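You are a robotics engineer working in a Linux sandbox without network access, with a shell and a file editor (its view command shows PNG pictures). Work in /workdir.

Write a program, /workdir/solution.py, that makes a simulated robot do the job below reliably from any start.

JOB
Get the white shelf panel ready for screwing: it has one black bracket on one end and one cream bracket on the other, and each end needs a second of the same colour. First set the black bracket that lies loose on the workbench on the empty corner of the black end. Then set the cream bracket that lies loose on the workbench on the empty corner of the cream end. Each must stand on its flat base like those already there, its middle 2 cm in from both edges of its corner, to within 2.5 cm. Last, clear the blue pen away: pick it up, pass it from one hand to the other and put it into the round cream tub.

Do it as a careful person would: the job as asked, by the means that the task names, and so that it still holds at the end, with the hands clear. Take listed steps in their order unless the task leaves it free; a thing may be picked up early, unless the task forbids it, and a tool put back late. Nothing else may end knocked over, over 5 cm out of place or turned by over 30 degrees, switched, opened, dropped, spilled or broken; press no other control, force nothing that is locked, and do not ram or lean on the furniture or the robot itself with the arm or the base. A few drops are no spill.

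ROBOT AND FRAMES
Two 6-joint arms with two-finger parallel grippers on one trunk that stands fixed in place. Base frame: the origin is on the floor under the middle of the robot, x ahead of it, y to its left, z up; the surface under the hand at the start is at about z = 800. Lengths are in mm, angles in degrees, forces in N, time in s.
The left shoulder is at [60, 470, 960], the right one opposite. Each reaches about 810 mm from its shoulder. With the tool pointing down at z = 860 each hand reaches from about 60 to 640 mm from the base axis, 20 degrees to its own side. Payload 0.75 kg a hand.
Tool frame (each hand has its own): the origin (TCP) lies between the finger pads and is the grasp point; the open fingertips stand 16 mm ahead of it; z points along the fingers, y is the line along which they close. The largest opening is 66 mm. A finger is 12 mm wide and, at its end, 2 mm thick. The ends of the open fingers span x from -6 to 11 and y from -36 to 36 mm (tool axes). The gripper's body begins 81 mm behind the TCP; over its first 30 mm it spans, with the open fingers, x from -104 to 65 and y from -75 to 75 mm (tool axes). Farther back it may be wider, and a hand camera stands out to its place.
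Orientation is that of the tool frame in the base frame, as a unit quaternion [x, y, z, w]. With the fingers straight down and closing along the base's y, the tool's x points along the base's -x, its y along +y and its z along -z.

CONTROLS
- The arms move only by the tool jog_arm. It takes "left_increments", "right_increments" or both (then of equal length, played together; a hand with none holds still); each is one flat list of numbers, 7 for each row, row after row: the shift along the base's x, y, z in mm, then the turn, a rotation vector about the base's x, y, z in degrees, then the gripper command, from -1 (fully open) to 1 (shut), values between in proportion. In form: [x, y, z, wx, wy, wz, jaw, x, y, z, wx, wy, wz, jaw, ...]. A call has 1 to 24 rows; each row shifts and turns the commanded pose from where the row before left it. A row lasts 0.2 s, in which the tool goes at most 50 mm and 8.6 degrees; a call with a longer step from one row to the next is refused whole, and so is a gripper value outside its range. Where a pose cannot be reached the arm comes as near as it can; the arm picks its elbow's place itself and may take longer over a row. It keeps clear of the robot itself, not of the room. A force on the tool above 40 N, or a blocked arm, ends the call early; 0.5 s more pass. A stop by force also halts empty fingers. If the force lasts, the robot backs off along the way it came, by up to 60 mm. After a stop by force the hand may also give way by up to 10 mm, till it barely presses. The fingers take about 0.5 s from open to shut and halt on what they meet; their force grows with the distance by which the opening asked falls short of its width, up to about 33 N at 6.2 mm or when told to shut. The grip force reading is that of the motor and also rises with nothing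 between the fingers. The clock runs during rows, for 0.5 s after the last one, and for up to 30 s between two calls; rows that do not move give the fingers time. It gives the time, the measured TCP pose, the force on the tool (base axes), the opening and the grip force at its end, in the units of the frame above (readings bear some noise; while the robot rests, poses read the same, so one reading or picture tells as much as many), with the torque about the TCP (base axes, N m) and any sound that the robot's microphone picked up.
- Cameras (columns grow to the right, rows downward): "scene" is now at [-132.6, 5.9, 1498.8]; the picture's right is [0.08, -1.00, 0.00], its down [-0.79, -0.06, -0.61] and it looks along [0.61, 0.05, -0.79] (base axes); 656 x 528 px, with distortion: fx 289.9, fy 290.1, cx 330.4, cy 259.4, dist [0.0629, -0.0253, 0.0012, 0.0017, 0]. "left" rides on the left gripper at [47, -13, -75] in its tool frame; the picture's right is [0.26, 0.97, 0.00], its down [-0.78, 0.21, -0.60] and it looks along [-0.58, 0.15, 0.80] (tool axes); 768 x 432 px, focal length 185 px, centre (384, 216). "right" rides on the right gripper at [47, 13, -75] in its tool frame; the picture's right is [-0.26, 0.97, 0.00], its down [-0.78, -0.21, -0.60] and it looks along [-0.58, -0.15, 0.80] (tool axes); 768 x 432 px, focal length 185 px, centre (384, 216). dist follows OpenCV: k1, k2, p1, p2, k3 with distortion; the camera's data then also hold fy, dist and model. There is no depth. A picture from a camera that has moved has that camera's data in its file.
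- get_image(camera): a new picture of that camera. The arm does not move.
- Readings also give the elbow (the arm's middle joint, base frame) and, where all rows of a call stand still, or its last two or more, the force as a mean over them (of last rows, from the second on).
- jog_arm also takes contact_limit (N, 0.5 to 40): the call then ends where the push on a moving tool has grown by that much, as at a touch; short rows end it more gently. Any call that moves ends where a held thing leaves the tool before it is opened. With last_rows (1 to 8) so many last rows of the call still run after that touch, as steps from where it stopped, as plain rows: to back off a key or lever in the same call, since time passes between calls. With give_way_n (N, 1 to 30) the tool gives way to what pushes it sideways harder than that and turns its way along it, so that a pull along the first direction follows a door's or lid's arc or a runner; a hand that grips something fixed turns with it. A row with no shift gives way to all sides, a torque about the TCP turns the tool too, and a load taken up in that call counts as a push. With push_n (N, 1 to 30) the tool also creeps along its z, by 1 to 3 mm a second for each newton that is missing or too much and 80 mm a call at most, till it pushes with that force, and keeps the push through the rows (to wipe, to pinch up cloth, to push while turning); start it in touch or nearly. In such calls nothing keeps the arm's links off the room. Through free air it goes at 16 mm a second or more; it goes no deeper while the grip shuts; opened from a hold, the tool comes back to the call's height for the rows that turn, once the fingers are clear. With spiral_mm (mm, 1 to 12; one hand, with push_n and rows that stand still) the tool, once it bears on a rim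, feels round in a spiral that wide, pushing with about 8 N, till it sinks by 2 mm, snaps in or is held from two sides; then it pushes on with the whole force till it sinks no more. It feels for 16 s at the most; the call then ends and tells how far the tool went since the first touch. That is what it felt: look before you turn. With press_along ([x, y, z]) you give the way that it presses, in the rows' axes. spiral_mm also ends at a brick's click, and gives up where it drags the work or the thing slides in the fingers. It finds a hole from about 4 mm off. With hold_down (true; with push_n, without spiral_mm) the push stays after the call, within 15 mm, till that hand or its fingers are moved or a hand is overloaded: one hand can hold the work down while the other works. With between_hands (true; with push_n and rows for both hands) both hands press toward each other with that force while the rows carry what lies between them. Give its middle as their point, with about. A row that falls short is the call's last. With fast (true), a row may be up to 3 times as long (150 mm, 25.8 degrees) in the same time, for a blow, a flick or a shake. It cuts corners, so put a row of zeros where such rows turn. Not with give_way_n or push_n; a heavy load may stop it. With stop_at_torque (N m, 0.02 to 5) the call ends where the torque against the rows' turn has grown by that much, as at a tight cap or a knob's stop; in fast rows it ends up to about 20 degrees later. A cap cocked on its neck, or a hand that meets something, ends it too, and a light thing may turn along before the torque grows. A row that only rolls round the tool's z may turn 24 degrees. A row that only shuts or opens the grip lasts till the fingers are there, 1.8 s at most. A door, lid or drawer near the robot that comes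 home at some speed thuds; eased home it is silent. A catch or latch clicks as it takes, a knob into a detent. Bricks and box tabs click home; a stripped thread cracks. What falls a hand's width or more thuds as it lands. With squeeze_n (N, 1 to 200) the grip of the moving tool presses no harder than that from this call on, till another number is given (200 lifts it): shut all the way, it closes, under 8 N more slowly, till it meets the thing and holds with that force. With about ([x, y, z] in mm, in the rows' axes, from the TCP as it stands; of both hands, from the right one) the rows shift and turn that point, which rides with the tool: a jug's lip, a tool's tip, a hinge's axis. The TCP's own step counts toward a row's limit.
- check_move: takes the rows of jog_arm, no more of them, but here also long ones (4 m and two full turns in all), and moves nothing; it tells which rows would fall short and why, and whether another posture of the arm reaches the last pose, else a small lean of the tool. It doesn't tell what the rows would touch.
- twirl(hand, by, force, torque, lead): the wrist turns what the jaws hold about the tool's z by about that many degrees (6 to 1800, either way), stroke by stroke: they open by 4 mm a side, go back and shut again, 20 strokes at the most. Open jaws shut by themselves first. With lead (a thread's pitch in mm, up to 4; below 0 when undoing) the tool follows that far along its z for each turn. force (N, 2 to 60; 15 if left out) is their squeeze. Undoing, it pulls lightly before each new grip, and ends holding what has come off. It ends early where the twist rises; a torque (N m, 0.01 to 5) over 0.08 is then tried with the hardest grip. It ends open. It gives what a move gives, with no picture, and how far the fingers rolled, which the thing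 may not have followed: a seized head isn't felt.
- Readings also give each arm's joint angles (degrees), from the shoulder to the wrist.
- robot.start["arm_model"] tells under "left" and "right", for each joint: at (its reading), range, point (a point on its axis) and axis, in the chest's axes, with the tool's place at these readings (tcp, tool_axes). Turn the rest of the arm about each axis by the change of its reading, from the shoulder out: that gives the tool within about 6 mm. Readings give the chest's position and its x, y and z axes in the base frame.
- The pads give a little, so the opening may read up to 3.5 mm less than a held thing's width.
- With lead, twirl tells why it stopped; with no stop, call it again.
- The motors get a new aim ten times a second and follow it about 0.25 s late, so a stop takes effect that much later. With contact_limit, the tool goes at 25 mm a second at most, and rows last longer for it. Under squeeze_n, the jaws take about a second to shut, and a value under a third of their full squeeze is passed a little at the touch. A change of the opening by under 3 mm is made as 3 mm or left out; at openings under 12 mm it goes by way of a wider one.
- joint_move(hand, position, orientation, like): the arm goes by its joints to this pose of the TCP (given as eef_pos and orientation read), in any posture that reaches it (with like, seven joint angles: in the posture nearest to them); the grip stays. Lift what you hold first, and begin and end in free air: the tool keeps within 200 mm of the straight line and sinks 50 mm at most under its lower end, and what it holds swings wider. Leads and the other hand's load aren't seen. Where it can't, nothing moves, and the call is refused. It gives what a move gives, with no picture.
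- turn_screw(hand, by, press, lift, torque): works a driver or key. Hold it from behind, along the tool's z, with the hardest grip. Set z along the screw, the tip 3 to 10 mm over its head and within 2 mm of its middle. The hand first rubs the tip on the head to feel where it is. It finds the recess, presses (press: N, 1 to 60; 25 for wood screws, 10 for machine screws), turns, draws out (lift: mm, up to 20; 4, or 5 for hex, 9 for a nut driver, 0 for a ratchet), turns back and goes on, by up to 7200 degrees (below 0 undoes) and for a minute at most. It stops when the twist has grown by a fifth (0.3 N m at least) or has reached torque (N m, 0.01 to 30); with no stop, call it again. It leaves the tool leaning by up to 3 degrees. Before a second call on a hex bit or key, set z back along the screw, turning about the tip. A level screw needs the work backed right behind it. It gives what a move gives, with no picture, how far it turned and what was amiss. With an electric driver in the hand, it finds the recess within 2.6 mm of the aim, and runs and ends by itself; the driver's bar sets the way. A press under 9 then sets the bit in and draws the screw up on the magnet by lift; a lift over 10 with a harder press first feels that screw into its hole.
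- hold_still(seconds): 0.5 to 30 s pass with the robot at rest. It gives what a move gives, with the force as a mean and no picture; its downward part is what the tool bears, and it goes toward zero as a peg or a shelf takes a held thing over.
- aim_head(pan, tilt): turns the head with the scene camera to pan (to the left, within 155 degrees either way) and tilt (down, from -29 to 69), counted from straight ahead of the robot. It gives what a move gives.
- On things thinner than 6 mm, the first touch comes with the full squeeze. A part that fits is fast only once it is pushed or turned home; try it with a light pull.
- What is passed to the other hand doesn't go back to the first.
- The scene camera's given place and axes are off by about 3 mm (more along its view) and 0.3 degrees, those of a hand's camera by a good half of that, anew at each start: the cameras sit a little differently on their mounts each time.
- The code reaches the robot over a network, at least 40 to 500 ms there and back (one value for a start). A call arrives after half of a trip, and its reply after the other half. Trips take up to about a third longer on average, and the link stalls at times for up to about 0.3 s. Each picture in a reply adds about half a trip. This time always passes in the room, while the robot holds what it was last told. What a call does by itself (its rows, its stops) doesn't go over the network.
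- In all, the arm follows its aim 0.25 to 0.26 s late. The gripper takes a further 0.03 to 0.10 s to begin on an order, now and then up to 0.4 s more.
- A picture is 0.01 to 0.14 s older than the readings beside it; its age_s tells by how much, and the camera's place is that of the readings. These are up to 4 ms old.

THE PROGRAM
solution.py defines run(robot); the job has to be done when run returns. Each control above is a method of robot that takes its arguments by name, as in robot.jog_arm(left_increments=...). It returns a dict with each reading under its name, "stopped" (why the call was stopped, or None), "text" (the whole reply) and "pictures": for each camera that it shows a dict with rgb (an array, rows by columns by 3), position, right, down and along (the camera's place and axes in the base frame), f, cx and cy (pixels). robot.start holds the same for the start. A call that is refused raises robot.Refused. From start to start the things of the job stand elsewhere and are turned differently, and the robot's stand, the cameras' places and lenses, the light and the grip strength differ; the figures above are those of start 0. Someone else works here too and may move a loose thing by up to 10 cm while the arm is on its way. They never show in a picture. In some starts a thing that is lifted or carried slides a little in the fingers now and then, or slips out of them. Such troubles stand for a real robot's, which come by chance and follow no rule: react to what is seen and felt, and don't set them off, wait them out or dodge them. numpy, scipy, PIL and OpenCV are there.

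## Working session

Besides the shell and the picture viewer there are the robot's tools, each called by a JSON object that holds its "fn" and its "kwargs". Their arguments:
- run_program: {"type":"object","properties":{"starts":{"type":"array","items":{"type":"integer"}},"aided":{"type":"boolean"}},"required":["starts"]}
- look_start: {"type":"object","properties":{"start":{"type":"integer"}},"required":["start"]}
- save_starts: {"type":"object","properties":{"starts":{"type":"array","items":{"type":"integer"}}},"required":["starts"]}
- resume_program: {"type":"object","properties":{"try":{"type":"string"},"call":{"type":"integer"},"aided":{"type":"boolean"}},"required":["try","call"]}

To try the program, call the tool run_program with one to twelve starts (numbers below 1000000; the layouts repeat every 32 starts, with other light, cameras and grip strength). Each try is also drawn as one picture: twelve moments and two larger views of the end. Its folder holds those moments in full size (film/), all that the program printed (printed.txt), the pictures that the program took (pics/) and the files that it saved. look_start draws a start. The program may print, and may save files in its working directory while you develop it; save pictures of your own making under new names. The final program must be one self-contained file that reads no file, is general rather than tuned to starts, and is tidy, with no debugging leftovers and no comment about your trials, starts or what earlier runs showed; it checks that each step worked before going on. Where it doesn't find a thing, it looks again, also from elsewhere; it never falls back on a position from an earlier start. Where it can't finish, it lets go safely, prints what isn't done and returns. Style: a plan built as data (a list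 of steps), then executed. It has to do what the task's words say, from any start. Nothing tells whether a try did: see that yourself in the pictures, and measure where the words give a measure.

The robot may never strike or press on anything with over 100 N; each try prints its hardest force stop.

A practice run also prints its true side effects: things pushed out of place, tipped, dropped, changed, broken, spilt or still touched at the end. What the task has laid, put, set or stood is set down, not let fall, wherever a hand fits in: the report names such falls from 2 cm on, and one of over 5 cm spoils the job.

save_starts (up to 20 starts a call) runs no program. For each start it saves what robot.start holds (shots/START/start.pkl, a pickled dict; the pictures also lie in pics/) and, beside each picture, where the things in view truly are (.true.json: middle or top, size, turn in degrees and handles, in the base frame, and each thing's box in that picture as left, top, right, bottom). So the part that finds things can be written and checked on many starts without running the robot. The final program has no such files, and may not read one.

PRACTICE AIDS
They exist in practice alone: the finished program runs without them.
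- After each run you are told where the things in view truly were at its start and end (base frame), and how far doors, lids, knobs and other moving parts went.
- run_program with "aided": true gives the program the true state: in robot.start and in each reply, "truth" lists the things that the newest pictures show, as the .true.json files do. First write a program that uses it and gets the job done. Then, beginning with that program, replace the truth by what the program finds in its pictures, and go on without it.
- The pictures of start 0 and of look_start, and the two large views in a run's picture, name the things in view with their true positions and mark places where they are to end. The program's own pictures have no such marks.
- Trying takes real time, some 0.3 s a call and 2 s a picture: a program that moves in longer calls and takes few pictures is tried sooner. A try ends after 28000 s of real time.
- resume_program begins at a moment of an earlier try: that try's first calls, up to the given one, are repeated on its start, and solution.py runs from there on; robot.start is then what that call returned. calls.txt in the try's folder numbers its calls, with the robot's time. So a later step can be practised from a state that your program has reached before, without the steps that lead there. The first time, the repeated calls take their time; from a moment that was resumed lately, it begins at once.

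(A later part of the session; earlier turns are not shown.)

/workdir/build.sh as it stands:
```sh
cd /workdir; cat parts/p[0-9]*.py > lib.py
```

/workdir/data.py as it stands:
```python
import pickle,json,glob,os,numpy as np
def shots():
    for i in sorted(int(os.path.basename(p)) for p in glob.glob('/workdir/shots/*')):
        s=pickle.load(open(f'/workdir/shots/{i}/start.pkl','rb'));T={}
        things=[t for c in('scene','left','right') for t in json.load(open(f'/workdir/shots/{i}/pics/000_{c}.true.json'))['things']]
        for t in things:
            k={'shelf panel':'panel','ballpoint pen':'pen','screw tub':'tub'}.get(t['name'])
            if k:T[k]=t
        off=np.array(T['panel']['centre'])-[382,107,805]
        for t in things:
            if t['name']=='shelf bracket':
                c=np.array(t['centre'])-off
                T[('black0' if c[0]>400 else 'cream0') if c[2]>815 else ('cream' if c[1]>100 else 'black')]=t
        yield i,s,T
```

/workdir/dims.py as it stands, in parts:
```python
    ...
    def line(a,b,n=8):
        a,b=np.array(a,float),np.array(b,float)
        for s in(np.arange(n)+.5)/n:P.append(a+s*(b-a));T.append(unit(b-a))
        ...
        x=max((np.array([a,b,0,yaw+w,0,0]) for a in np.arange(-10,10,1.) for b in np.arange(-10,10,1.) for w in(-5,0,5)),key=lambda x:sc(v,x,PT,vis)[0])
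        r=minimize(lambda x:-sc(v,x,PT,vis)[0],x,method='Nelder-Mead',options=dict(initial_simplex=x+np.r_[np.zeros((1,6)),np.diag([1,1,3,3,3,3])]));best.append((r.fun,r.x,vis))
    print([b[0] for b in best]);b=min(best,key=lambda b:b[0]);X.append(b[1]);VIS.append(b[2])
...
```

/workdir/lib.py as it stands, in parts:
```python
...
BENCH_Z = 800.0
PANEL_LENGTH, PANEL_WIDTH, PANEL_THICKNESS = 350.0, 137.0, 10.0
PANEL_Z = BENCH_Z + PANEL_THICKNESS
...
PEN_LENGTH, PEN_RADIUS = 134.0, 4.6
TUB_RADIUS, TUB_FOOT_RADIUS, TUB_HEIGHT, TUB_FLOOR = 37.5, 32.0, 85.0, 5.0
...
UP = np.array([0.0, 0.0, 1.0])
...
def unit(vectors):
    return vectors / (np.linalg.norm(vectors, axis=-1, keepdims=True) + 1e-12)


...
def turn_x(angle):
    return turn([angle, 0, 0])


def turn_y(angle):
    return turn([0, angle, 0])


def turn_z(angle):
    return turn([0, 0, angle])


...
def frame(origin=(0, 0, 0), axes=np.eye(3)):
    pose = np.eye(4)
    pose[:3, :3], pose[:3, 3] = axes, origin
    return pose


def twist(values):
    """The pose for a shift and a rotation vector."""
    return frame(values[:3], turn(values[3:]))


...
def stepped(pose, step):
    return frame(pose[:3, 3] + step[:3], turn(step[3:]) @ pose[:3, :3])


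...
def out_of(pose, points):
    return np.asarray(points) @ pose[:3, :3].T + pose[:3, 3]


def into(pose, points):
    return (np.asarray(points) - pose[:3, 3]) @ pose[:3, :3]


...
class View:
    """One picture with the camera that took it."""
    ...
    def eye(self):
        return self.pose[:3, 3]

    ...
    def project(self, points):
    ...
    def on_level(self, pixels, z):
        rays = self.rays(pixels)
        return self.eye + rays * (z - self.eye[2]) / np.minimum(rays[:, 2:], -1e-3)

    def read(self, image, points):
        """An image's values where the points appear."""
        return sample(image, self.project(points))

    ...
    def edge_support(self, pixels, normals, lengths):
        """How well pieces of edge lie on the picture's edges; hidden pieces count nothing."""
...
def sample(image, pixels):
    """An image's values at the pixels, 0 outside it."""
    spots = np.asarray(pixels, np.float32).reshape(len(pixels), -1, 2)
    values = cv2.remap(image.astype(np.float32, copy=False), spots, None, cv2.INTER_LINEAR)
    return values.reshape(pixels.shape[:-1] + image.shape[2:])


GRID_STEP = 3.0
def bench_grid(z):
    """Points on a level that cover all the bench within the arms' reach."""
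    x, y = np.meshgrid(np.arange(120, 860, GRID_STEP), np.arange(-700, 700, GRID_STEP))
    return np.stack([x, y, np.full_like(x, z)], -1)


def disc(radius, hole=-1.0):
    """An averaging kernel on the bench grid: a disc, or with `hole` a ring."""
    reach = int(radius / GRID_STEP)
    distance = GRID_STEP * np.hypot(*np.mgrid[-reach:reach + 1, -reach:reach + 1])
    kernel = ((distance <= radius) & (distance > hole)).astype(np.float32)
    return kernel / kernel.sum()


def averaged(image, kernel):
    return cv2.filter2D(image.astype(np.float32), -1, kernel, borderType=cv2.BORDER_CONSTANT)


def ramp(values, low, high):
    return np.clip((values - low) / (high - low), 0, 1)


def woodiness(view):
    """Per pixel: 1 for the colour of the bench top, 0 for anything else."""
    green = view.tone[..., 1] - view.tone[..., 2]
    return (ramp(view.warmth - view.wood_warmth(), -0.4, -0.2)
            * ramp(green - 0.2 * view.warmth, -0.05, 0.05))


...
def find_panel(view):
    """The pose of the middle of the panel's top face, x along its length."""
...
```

View /workdir/tmp/a.png

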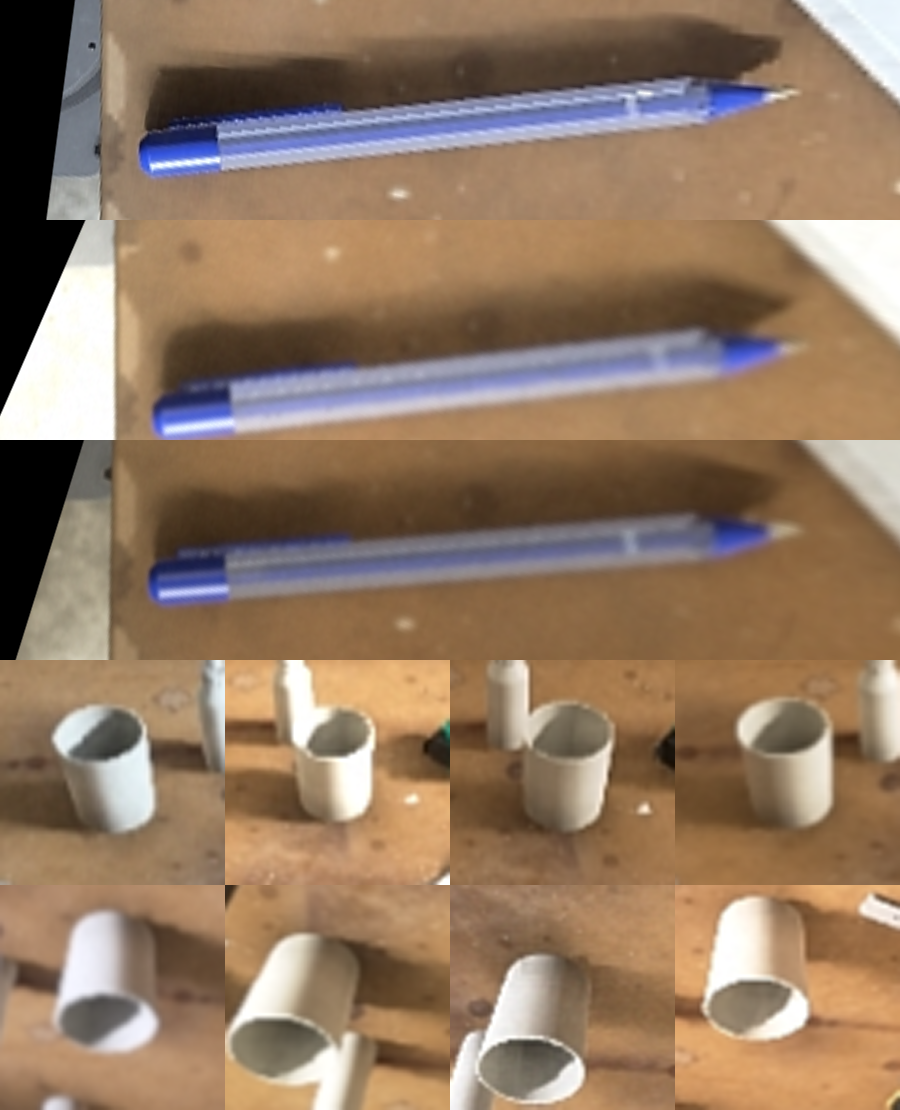

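```bash
cd /workdir && cat > parts/p2c_bracket.py <<'E'

# ---------------------------------------------------------------- finding the brackets

class Bracket:
    """The bracket's shape: a socket on a flat base with two ears, which lie along x.

    Its frame has the origin in the middle of the socket and z towards the socket's mouth.
    """

    HALF = np.array([7.5, 9.5, 9.4])
    WALL, EAR_RADIUS, EAR_THICKNESS, HOLE_RADIUS = 2.0, 6.85, 2.85, 2.55
    EAR = np.array([13.65, 2.6])
    # The ways it can lie, each with the height of its middle; on its flat base comes first.
    RESTS = [(np.eye(3), 9.4), (turn_x(90), 9.5), (turn_x(-90), 9.5), (turn_x(180), 9.4),
             (turn_y(129), 11.7), (turn_y(-129), 11.7)]

    def __init__(self):
        (x, y, z), (ear_x, ear_y), radius = self.HALF, self.EAR, self.EAR_RADIUS
        ear_z, inner_x, inner_y = self.EAR_THICKNESS - z, x - self.WALL, y - self.WALL

        def arc(size, angles, level):
            return [(*(self.EAR + size * turn_z(angle)[:2, 0]), level) for angle in angles]

        chains = [[(0, -y, z), (x, -y, z), (x, y, z), (0, y, z)],
                  [(0, -inner_y, z), (inner_x, -inner_y, z), (inner_x, inner_y, z),
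                   (0, inner_y, z)],
                  [(0, -y, -z), (x, -y, -z), (x, ear_y - radius, -z)],
                  [(0, y, -z), (x, y, -z)],
                  [(x, -y, -z), (x, -y, z)],
                  [(x, ear_y - radius, ear_z), (x, y, ear_z), (x, y, z)],
                  arc(self.HOLE_RADIUS, range(0, 361, 45), 1 - z)]
        for level in (-z, ear_z):
            chains.append([(x, ear_y - radius, level), *arc(radius, range(-90, 91, 20), level),
                           (x, ear_y + radius, level)])
        pieces = []
        for chain in map(np.array, chains):
            for start, end in zip(chain, chain[1:]):
                knots = np.linspace(start, end, int(np.linalg.norm(end - start) / 2.5) + 2)
                pieces += zip((knots[1:] + knots[:-1]) / 2, np.diff(knots, axis=0))
        pieces = np.concatenate([pieces, np.array(pieces) * [-1, 1, 1]])
        self.points, self.tangents = pieces[:, 0], pieces[:, 1]

    def edges_seen_from(self, eye):
        depths = np.array([1, 2, 3.5, 6, 10, 15, 21])[:, None]
        sight = self.points[:, None] + unit(eye - self.points)[:, None] * depths
        x, y = np.abs(sight[..., 0]) - self.EAR[0], sight[..., 1] - self.EAR[1]
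        height = sight[..., 2] + self.HALF[2]
        in_ear = ((np.hypot(np.maximum(x, 0), y) < self.EAR_RADIUS - 0.1) & (np.hypot(x, y) > 4)
                  & (height > 0) & (height < self.EAR_THICKNESS))
        seen = ~(in_ear | (np.abs(sight) < self.HALF).all(-1)).any(1)
        return self.points[seen], self.tangents[seen]


BRACKET = Bracket()


def peaks(score, grid, least, count=6):
    """The places and heights of the highest separate peaks of a score on the bench grid."""
    tops = (score > least) & (score == ndimage.maximum_filter(score, 13))
    order = np.argsort(-score[tops])[:count]
    return list(zip(grid[tops][order], score[tops][order]))


def beyond_panel(panel, points):
    """How far points lie outside the panel's outline; below 0 is inside."""
    return (np.abs(into(panel, points)[..., :2]) - [PANEL_LENGTH / 2, PANEL_WIDTH / 2]).max(-1)


def surface_under(panel, point):
    return PANEL_Z if beyond_panel(panel, point) < 0 else BENCH_Z


def panel_marks(view, panel, points):
    """How much darker than the panel the picture is round each point, over the panel's face."""
    rows, columns = np.indices(view.clear.shape)
    seen = view.on_level(np.stack([columns, rows], -1), PANEL_Z)
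    face = (beyond_panel(panel, seen) < -4).reshape(rows.shape) & (view.clear > 0)
    if not face.any():
        return np.zeros(points.shape[:-1])
    blue = view.tone[..., 2]
    filled = np.where(face, blue, np.median(blue[face]))
    backdrop = cv2.medianBlur((40 * filled).astype(np.uint8), 25) / 40
    marks = np.maximum(backdrop - blue - 0.03, 0) * face
    return view.read(cv2.GaussianBlur(marks, (0, 0), 2), points)


def spot_brackets(view, panel, colour):
    """Places where a thing of about a bracket's size and of this colour lies, likeliest first."""
    grid = bench_grid(BENCH_Z + 8)
    wood = view.read(woodiness(view), grid)
    tone = view.read(view.tone[..., 0 if colour == "black" else 2], grid)
    contrast = tone - cv2.medianBlur((40 * tone).astype(np.uint8), 21) / 40
    if colour == "black":
        likeness = ramp(-contrast, 0.2, 0.6)
    else:
        likeness = ramp(contrast, 0.12, 0.45) * (1 - view.read(blueness(view) > 0.08, grid))
    likeness *= view.read(view.clear, grid)
    score = averaged(likeness, disc(16)) - 1.2 * averaged(likeness, disc(40, 27))
    score *= ramp(averaged(wood, disc(45, 27)), 0.3, 0.75) * (beyond_panel(panel, grid) > 3)
    spots = peaks(score, grid, 0.2)

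    grid = bench_grid(PANEL_Z + 12)
    marks = panel_marks(view, panel, grid) * (beyond_panel(panel, grid) < 0)
    spots += [(spot, 0.35) for spot, mark in peaks(marks, grid, 0.04)
              if (mark > 0.6) == (colour == "black")]
    return [spot for spot, _ in sorted(spots, key=lambda found: -found[1])]


def refine(score, steps):
    """Climbs a score from zero values, first trying these steps; gives the top and its values."""
    simplex = np.vstack([np.zeros(len(steps)), np.diag(steps)])
    options = {"initial_simplex": simplex, "xatol": 0.05, "fatol": 0.01}
    fit = minimize(lambda values: -score(values), simplex[0], method="Nelder-Mead", options=options)
    return -fit.fun, fit.x


def fit_bracket(view, near, reach, rests=Bracket.RESTS):
    """The pose of a bracket within `reach` of a point, from its edges; None if none is there."""
    scale = view.outline(near, view.pose[:3, 0])[2]
    span = np.arange(-reach * scale, reach * scale, 1.5)
    shifts = np.array([shift for shift in itertools.product(span, span)
                       if np.hypot(*shift) < reach * scale])

    def outline(pose, edges):
        return view.outline(out_of(pose, edges[0]), edges[1] @ pose[:3, :3].T)

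    def slide(axes):
        pose = frame(near, axes)
        pixels, normals, lengths = outline(pose, BRACKET.edges_seen_from(into(pose, view.eye)))
        support = view.edge_support(pixels + shifts[:, None], normals, lengths)
        middle = view.on_level(view.project(near) + shifts[support.argmax()], near[2])[0]
        return support.max(), frame(middle, axes)

    def polish(rough):
        edges = BRACKET.edges_seen_from(into(rough, view.eye))
        ways = np.eye(6)
        ways[2, :3] = unit(rough[:3, 3] - view.eye)
        doubt = np.array([0, 0, 0.02, 0.05, 0.05, 0])

        def score(values):
            support = view.edge_support(*outline(stepped(rough, values @ ways), edges))
            return support / scale - doubt @ values ** 2

        support, values = refine(score, [1, 1, 4, 3, 3, 4])
        return support, stepped(rough, values * [1, 1, 1, 0, 0, 1] @ ways)

    fits = []
    for rest, _ in rests:
        rough = sorted((slide(turn_z(yaw) @ rest) for yaw in range(0, 360, 10)),
                       key=lambda found: -found[0])
        fits += [polish(pose) for _, pose in rough[:3]]
    support, pose = max(fits, key=lambda found: found[0] * (1.15 if stands(found[1]) else 1))
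    return pose if support > 18 else None


def stands(bracket):
    return bracket[2, 2] > 0.9

E
cat > parts/p2d_pen.py <<'E'

# ---------------------------------------------------------------- finding the pen and the tub

# The pen's frame has x towards the nib. Its blue part ends short of the nib's metal point.
PEN_BLUE_ENDS = np.array([[-PEN_LENGTH / 2, 0, 0], [PEN_LENGTH / 2 - 7, 0, 0]])


def blueness(view):
    red, green, blue = np.moveaxis(view.tone, -1, 0)
    return np.minimum(blue - green, blue - red + 0.2) * view.clear


def spot_pen(view):
    """The rough pose of a lying pen, whichever way its nib points; None if none is seen."""
    grid = bench_grid(BENCH_Z + PEN_RADIUS)
    blue = view.read(ramp(blueness(view), -0.02, 0.22), grid)
    rows, columns = GRID_STEP * np.mgrid[-24:25, -24:25]
    candidates = []
    for yaw in range(0, 180, 3):
        local = np.abs(np.stack([columns, rows], -1) @ turn_z(yaw)[:2, :2])
        along, across = local[..., 0] < PEN_LENGTH / 2 - 2, local[..., 1]
        barrel, sides = along & (across < 3.5), along & (across > 9) & (across < 18)
        score = averaged(blue, barrel / barrel.sum() - sides / sides.sum())
        candidates.append((score.max(), yaw, score.argmax()))
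    score, yaw, index = max(candidates)
    return frame(grid.reshape(-1, 3)[index], turn_z(yaw)) if score > 0.2 else None


def trace_pen(view, pen, reach):
    """The two ends, in pixels, of the blue streak within `reach` of where the pen is expected.

    Also gives how much deep blue there is at each end. None if there is no such streak.
    """
    expected = view.project(out_of(pen, PEN_BLUE_ENDS))
    scale = view.outline(pen[:3, 3], view.pose[:3, 0])[2]
    zone = cv2.line(np.zeros(view.clear.shape, np.uint8), *expected.astype(int).tolist(), 1,
                    int(2 * reach * scale))
    blue = blueness(view)
    rows, columns = np.nonzero(ndimage.binary_opening((blue > 0.24) & (zone > 0), np.ones((2, 2))))
    if len(rows) < 40:
        return None
    pixels = np.c_[columns, rows].astype(np.float32)
    along, middle = cv2.fitLine(pixels, cv2.DIST_HUBER, 3 * scale, 0.01, 0.01).reshape(2, 2)
    along = along * np.sign(along @ (expected[1] - expected[0]))
    on_line = np.abs((pixels - middle) @ [-along[1], along[0]]) < 9 * scale
    if on_line.mean() < 0.6:
        return None
    places = (pixels[on_line] - middle) @ along
    ends = np.sort(places)[[2, -3]]
    depth = blue[rows, columns][on_line]
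    masses = [depth[np.abs(places - end) < 9 * scale].sum() for end in ends]
    return middle + ends[:, None] * along, masses


def fit_pen(sightings, pen, pivot, spread):
    """Corrects the pen's pose by sightings: a view, its streak and which of the ends are true.

    `spread` is the doubt in the shift, and in the turn about `pivot`, in the pen's own axes.
    None if no such pose agrees with the sightings.
    """
    def corrected(values):
        return pen @ frame(pivot) @ twist(values * spread) @ frame(-np.asarray(pivot))

    def misfit(values):
        offs = [values]
        for view, streak, true_ends in sightings:
            ends = view.project(out_of(corrected(values), PEN_BLUE_ENDS))
            along = unit(ends[1] - ends[0])
            offs += [(streak - ends) @ [-along[1], along[0]] / 1.5,
                     (streak - ends) @ along * true_ends / 4]
        return np.concatenate(offs)

    fit = least_squares(misfit, np.zeros(6))
    return corrected(fit.x) if np.abs(fit.fun).max() < 4 else None


def tub_outline(view, feet):
    """The edges of a tub that stands on each of these places."""
    feet = np.reshape(feet, (-1, 1, 3))
    near = unit((view.eye - feet) * [1, 1, 0])
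    aside = np.cross(UP, near)
    points, tangents = [], []
    for radius, height, half_arc in ((TUB_RADIUS, TUB_HEIGHT, 175), (TUB_FOOT_RADIUS, 0, 70),
                                     (TUB_RADIUS - 3, TUB_HEIGHT, 175)):
        angles = np.radians(np.arange(-half_arc, half_arc + 1, 10))[:, None]
        points.append(feet + height * UP
                      + radius * (np.cos(angles) * near + np.sin(angles) * aside))
        tangents.append(radius * np.radians(10) * (np.cos(angles) * aside - np.sin(angles) * near))
    lead = TUB_RADIUS / np.linalg.norm((view.eye - feet)[..., :2], axis=-1, keepdims=True)
    for side in (-1, 1):
        outward = unit(side * aside + lead * near)
        wall = (TUB_RADIUS - TUB_FOOT_RADIUS) * outward + TUB_HEIGHT * UP
        points.append(feet + TUB_FOOT_RADIUS * outward + np.arange(0.05, 1, 0.1)[:, None] * wall)
        tangents.append(np.repeat(wall / 10, 10, 1))
    return view.outline(np.concatenate(points, 1), np.concatenate(tangents, 1))


def tub_support(view, feet):
    pixels, normals, lengths = tub_outline(view, feet)
    seen = (lengths * sample(view.clear, pixels)).sum(-1)
    return view.edge_support(pixels, normals, lengths) / np.maximum(seen, lengths.sum(-1) / 2)


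def find_tub(view, level_doubt):
    """The middle of the tub's foot, whose level may be off by `level_doubt`; None if not seen."""
    grid = bench_grid(BENCH_Z)
    plain = (1 - woodiness(view)) * (np.ptp(view.tone, axis=2) < 0.45) * view.clear
    body = np.mean([view.read(plain, grid + [0, across, height])
                    for across in (-22, 0, 22) for height in (15, 45, 80)], 0)
    feet = grid[body > 0.45]
    if not len(feet):
        return None
    support = np.concatenate([tub_support(view, batch)
                              for batch in np.array_split(feet, len(feet) // 3000 + 1)])
    rough = feet[support.argmax()]
    ways = np.array([[1, 0, 0], [0, 1, 0], unit(rough + TUB_HEIGHT * UP - view.eye)])

    def score(values):
        return 100 * tub_support(view, rough + values @ ways)[0] - (values[2] / level_doubt) ** 2

    support, values = refine(score, [2, 2, level_doubt])
    return rough + values @ ways if support > 10 else None

E
sh build.sh; cat > spy.py <<'E'
import sys
def spy(f,*a,**k):
    """call f and return (result, its locals)"""
    L={}
    def prof(fr,ev,arg):
        if ev=='return' and fr.f_code is f.__code__: L.update(fr.f_locals)
    sys.setprofile(prof)
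    try: r=f(*a,**k)
    finally: sys.setprofile(None)
    return r,L
E
cat > t_scene.py <<'E'
from data import *; from lib import *; from spy import spy
import time
np.set_printoptions(precision=2,suppress=True,linewidth=200)
R={k:[] for k in('marks','black','cream','pen','tub')}
for i,s,T in shots():
    v=View(s['pictures']['scene']);p=find_panel(v);off=p[:3,3]-T['panel']['centre'];off[2]=0
    C=out_of(p,[[155,48.5,12],[155,-48.5,12],[-155,-48.5,12],[-155,48.5,12]])
    g=np.array(list(itertools.product(range(-12,13,3),range(-12,13,3),[0])))
    R['marks'].append([i,*panel_marks(v,p,C[:,None]+g).max(1)])
    for c in('black','cream'):
        if c not in T: continue
        sp,L=spy(spot_brackets,v,p,c);S=[(np.linalg.norm((x-off-T[c]['centre'])[:2]),sc) for x,sc in L['spots'] if beyond_panel(p,x)>0 and x[0]<560]
        R[c].append([i,*min(S+[(99,0)]),max([0]+[sc for d,sc in S if d>20])])
    pen,L=spy(spot_pen,v);R['pen'].append([i,L['score'],*((pen[:2,3]-off[:2]-T['pen']['centre'][:2]) if pen is not None else (99,99)),L['yaw']])
    t=time.time();tub,L=spy(find_tub,v,2.);R['tub'].append([i,L['support'],np.linalg.norm((L['rough']+L['values']@L['ways']-off-T['tub']['centre'])[:2]),time.time()-t])
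for k,x in R.items():
    x=np.array(x);print(k,'min',x.min(0)[1:],'at',x[x.argmin(0),0][1:],'med',np.median(x,0)[1:],'max',x.max(0)[1:],'at',x[x.argmax(0),0][1:])
x=np.array(R['tub']);print(np.sort(x[x[:,2]<12,1]).round(),np.sort(x[x[:,2]<12,2]).round(),np.sort(x[x[:,2]>=12,1]).round())
x=np.array(R['marks']);print(np.sort(x[:,1:],0)[[0,1,2,5,-5,-3,-2,-1]])
E
time python3 t_scene.py
```

```text
marks min [0.6  0.   0.25 0.  ] at [50.  5. 50.  1.] med [0.85 0.   0.47 0.  ] max [1.58 0.02 0.79 0.01] at [75. 49. 47. 82.]
black min [0.45 0.   0.  ] at [45. 82. 48.] med [3.29 0.79 0.7 ] max [99.    0.91  0.92] at [82. 47. 50.]
cream min [0.19 0.   0.  ] at [13. 12. 18.] med [4.15 0.64 0.63] max [99.    0.78  0.68] at [12. 33. 14.]
pen min [  0.21 -26.26  -2.79   3.  ] at [16. 16. 16. 38.] med [ 0.49 -4.61 -0.02  6.  ] max [ 0.88 -0.86  3.2   6.  ] at [ 1. 49. 49.  0.]
tub min [15.22  1.17  0.63] at [34. 15. 83.] med [ 18.55 242.5    1.11] max [ 43.82 739.29   1.57] at [64. 12. 18.]
[18. 20. 26. 31. 32. 32. 33. 33. 37. 39. 39. 41. 44.] [1. 1. 1. 2. 2. 2. 2. 3. 3. 3. 3. 3. 8.] [15. 16. 16. 16. 16. 16. 16. 17. 17. 17. 17. 17. 18. 18. 18. 18. 18. 18. 18. 18. 18. 18. 18. 18. 18. 18. 18. 18. 19. 19. 19. 19. 19. 19. 19. 19. 19. 19. 19. 20. 20. 21. 21. 22. 22. 22. 22.]
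[[0.6  0.   0.25 0.  ]
 [0.62 0.   0.25 0.  ]
 [0.63 0.   0.27 0.  ]
 [0.67 0.   0.3  0.  ]
 [1.05 0.01 0.62 0.  ]
 [1.18 0.02 0.67 0.01]
 [1.19 0.02 0.76 0.01]
 [1.58 0.02 0.79 0.01]]
real	2m18.766s
user	2m27.820s
sys	0m8.756s
```

```bash
cd /workdir && ls -la . parts runs && cat build.sh && cat parts/p1_base.py parts/p2a_view.py
```

```text
.:
total 144
drwxr-xr-x  8 agent agent  4096 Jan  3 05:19 .
drwxr-xr-x 22 root  root   4096 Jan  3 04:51 ..
-rw-r--r--  1 agent agent  1828 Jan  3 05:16 an1.py
-rw-r--r--  1 agent agent  1265 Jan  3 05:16 an2.py
-rw-r--r--  1 agent agent  1643 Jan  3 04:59 base.py
-rw-r--r--  1 agent agent    43 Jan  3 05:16 build.sh
-rw-r--r--  1 agent agent  2379 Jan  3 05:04 calib.py
-rw-r--r--  1 agent agent   783 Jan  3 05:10 data.py
-rw-r--r--  1 agent agent  3158 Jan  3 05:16 dims.py
-rw-r--r--  1 agent agent  2576 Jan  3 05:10 hsearch.py
-rw-r--r--  1 agent agent  1136 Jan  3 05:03 kin.py
-rw-r--r--  1 agent agent 32422 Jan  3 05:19 lib.py
-rw-r--r--  1 agent agent   660 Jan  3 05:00 mont.py
drwxr-xr-x  2 agent agent  4096 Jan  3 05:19 parts
drwxr-xr-x  2 agent agent  4096 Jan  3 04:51 pics
drwxr-xr-x  9 agent agent  4096 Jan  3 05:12 runs
drwxr-xr-x 62 agent agent  4096 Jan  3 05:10 shots
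-rw-r--r--  1 agent agent 19848 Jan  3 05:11 solution.py
-rw-r--r--  1 agent agent   283 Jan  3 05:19 spy.py
drwxr-xr-x  3 agent agent  4096 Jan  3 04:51 start0
-rw-r--r--  1 agent agent  1486 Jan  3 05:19 t_scene.py
-rw-r--r--  1 agent agent   807 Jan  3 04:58 tab.py
drwxr-xr-x  2 agent agent  4096 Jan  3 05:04 tmp
-rw-r--r--  1 agent agent   577 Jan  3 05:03 view0.py

parts:
total 52
drwxr-xr-x 2 agent agent 4096 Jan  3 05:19 .
drwxr-xr-x 8 agent agent 4096 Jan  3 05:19 ..
-rw-r--r-- 1 agent agent  455 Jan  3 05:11 dev_rec.py
-rw-r--r-- 1 agent agent 2490 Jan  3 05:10 p1_base.py
-rw-r--r-- 1 agent agent 5524 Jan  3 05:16 p2a_view.py
-rw-r--r-- 1 agent agent 3713 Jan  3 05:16 p2b_panel.py
-rw-r--r-- 1 agent agent 7354 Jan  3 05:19 p2c_bracket.py
-rw-r--r-- 1 agent agent 5775 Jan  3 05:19 p2d_pen.py
-rw-r--r-- 1 agent agent 7566 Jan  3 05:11 p3_arm.py

runs:
total 36
drwxr-xr-x 9 agent agent 4096 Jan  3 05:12 .
drwxr-xr-x 8 agent agent 4096 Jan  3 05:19 ..
drwxr-xr-x 4 agent agent 4096 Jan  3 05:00 002_start0
drwxr-xr-x 4 agent agent 4096 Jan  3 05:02 003_start1
drwxr-xr-x 4 agent agent 4096 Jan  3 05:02 003_start2
drwxr-xr-x 4 agent agent 4096 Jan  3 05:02 003_start3
drwxr-xr-x 4 agent agent 4096 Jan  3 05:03 003_start5
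drwxr-xr-x 4 agent agent 4096 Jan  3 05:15 006_start1
drwxr-xr-x 4 agent agent 4096 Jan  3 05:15 006_start2
cd /workdir; cat parts/p[0-9]*.py > lib.py
"""Sets two brackets on a shelf panel, then passes a pen from hand to hand into a tub.

Lengths are in mm and angles in degrees. Poses are 4 x 4 matrices, in the base frame
unless they are said to be in a tool's frame.
"""
import copy
import itertools
from collections import namedtuple

import cv2
import numpy as np
from scipy import ndimage
from scipy.optimize import least_squares, minimize
from scipy.spatial.transform import Rotation

BENCH_Z = 800.0
PANEL_LENGTH, PANEL_WIDTH, PANEL_THICKNESS = 350.0, 137.0, 10.0
PANEL_Z = BENCH_Z + PANEL_THICKNESS
INSET = 20.0
PEN_LENGTH, PEN_RADIUS = 134.0, 4.6
TUB_RADIUS, TUB_FOOT_RADIUS, TUB_HEIGHT, TUB_FLOOR = 37.5, 32.0, 85.0, 5.0

FULL_GAP = 66.0
FINGERTIP = np.array([3.0, 0.0, 16.0])
UP = np.array([0.0, 0.0, 1.0])


class Setback(Exception):
    """A step did not work out; it may be tried again after a new look."""


# ---------------------------------------------------------------- geometry

def unit(vectors):
    return vectors / (np.linalg.norm(vectors, axis=-1, keepdims=True) + 1e-12)


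def turn(rotation_vector):
    return cv2.Rodrigues(np.radians(np.asarray(rotation_vector, float)))[0]


def turn_vector(rotation):
    return Rotation.from_matrix(rotation).as_rotvec(degrees=True)


def turn_x(angle):
    return turn([angle, 0, 0])


def turn_y(angle):
    return turn([0, angle, 0])


def turn_z(angle):
    return turn([0, 0, angle])


def bearing(vector):
    return np.degrees(np.arctan2(vector[1], vector[0]))


def frame(origin=(0, 0, 0), axes=np.eye(3)):
    pose = np.eye(4)
    pose[:3, :3], pose[:3, 3] = axes, origin
    return pose


def twist(values):
    """The pose for a shift and a rotation vector."""
    return frame(values[:3], turn(values[3:]))


def step_between(start, end):
    """The shift and the rotation vector, in base axes, from one pose to another."""
    return np.r_[end[:3, 3] - start[:3, 3], turn_vector(end[:3, :3] @ start[:3, :3].T)]


def stepped(pose, step):
    return frame(pose[:3, 3] + step[:3], turn(step[3:]) @ pose[:3, :3])


def shifted(pose, shift):
    return frame(pose[:3, 3] + shift, pose[:3, :3])


def out_of(pose, points):
    return np.asarray(points) @ pose[:3, :3].T + pose[:3, 3]


def into(pose, points):
    return (np.asarray(points) - pose[:3, 3]) @ pose[:3, :3]


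def tool_axes(heading, tilt, roll=0.0):
    """Fingers down, swung up by `tilt` towards `heading`, the hand camera underneath."""
    return turn_z(heading) @ turn_y(180 - tilt) @ turn_z(roll)


# ---------------------------------------------------------------- cameras

class View:
    """One picture with the camera that took it."""

    FINGER_PARTS = (
        [(-3, 0, 18), (11, 0, 18), (11, 3, 18), (-19, 6, -57), (22, 6, -57), (22, 26, -57),
         (-19, 26, -57)],
        list(itertools.product((20, 30), (4, 26), (-57, -38))),
        list(itertools.product((-19, 22), (6, 27), (-80, -56))))

    def __init__(self, picture):
        self.rgb = np.asarray(picture["rgb"], np.float32)
        axes = np.array([picture["right"], picture["down"], picture["along"]]).T
        self.pose = frame(picture["position"], Rotation.from_matrix(axes).as_matrix())
        self.focal = np.array([picture["f"], picture.get("fy", picture["f"])])
        self.centre = np.array([picture["cx"], picture["cy"]])
        self.distortion = picture.get("dist", np.zeros(5))
        self.tone = np.log(cv2.GaussianBlur(self.rgb, (0, 0), 0.7) + 10)
        self.warmth = self.tone[..., 0] - self.tone[..., 2]
        self.clear = np.ones(self.rgb.shape[:2], np.float32)
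        shade = np.dstack([np.exp(self.tone / 2) / 8, self.warmth / 2])
        down, right = np.gradient(shade, axis=(0, 1))
        self.contrast = np.dstack([(right * right).sum(2), (right * down).sum(2),
                                   (down * down).sum(2)])

    @property
    def eye(self):
        return self.pose[:3, 3]

    def moved(self, motion):
        other = copy.copy(self)
        other.pose = motion @ self.pose
        return other

    def hide_fingers(self, tool, gap):
        for part, side in itertools.product(self.FINGER_PARTS, (-1, 1)):
            corners = (np.array(part) + [0, gap / 2, 0]) * [1, side, 1]
            outline = cv2.convexHull(self.project(out_of(tool, corners)).astype(np.int32))
            cv2.fillConvexPoly(self.clear, outline, 0)

    def project(self, points):
        local = into(self.pose, points)
        flat = local[..., :2] / np.maximum(local[..., 2:], 1)
        x, y = flat[..., 0], flat[..., 1]
        k1, k2, p1, p2, k3 = self.distortion
        r2 = np.minimum(x * x + y * y, 3)
        gain = 1 + r2 * (k1 + r2 * (k2 + r2 * k3))
        return np.stack([x * gain + 2 * p1 * x * y + p2 * (r2 + 2 * x * x),
                         y * gain + 2 * p2 * x * y + p1 * (r2 + 2 * y * y)],
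                        -1) * self.focal + self.centre

    def rays(self, pixels):
        flat = (np.reshape(pixels, (-1, 1, 2)) - self.centre) / self.focal
        flat = cv2.undistortPoints(flat, np.eye(3), np.array(self.distortion, float))[:, 0]
        return unit(np.c_[flat, np.ones(len(flat))] @ self.pose[:3, :3].T)

    def on_level(self, pixels, z):
        rays = self.rays(pixels)
        return self.eye + rays * (z - self.eye[2]) / np.minimum(rays[:, 2:], -1e-3)

    def read(self, image, points):
        """An image's values where the points appear."""
        return sample(image, self.project(points))

    def outline(self, points, tangents):
        """Pixels, normals and lengths per mm of short pieces of edge."""
        pixels = self.project(points)
        along = self.project(points + tangents) - pixels
        return pixels, unit(along)[..., ::-1] * [-1, 1], np.linalg.norm(along, axis=-1)

    def edge_support(self, pixels, normals, lengths):
        """How well pieces of edge lie on the picture's edges; hidden pieces count nothing."""
        xx, xy, yy = np.moveaxis(sample(self.contrast, pixels), -1, 0)
        nx, ny = normals[..., 0].astype(np.float32), normals[..., 1].astype(np.float32)
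        across = np.abs(xx * nx * nx + 2 * xy * nx * ny + yy * ny * ny)
        strength = np.maximum(np.sqrt(across) - np.sqrt(np.abs(xx + yy - across)), 0)
        support = (strength / (strength + 0.07) - 0.25) * sample(self.clear, pixels)
        return (support * lengths).sum(-1)

    def wood_warmth(self):
        """The log ratio of red to blue that the bench top has in this picture."""
        grid = bench_grid(BENCH_Z)[::3, ::3]
        warmth = self.read(self.warmth * self.clear, grid)
        return np.median(warmth[warmth > 0.25]) if (warmth > 0.25).any() else 0.6


def sample(image, pixels):
    """An image's values at the pixels, 0 outside it."""
    spots = np.asarray(pixels, np.float32).reshape(len(pixels), -1, 2)
    values = cv2.remap(image.astype(np.float32, copy=False), spots, None, cv2.INTER_LINEAR)
    return values.reshape(pixels.shape[:-1] + image.shape[2:])


GRID_STEP = 3.0


def bench_grid(z):
    """Points on a level that cover all the bench within the arms' reach."""
    x, y = np.meshgrid(np.arange(120, 860, GRID_STEP), np.arange(-700, 700, GRID_STEP))
    return np.stack([x, y, np.full_like(x, z)], -1)


def disc(radius, hole=-1.0):
    """An averaging kernel on the bench grid: a disc, or with `hole` a ring."""
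    reach = int(radius / GRID_STEP)
    distance = GRID_STEP * np.hypot(*np.mgrid[-reach:reach + 1, -reach:reach + 1])
    kernel = ((distance <= radius) & (distance > hole)).astype(np.float32)
    return kernel / kernel.sum()


def averaged(image, kernel):
    return cv2.filter2D(image.astype(np.float32), -1, kernel, borderType=cv2.BORDER_CONSTANT)


def ramp(values, low, high):
    return np.clip((values - low) / (high - low), 0, 1)


def woodiness(view):
    """Per pixel: 1 for the colour of the bench top, 0 for anything else."""
    green = view.tone[..., 1] - view.tone[..., 2]
    return (ramp(view.warmth - view.wood_warmth(), -0.4, -0.2)
            * ramp(green - 0.2 * view.warmth, -0.05, 0.05))
```

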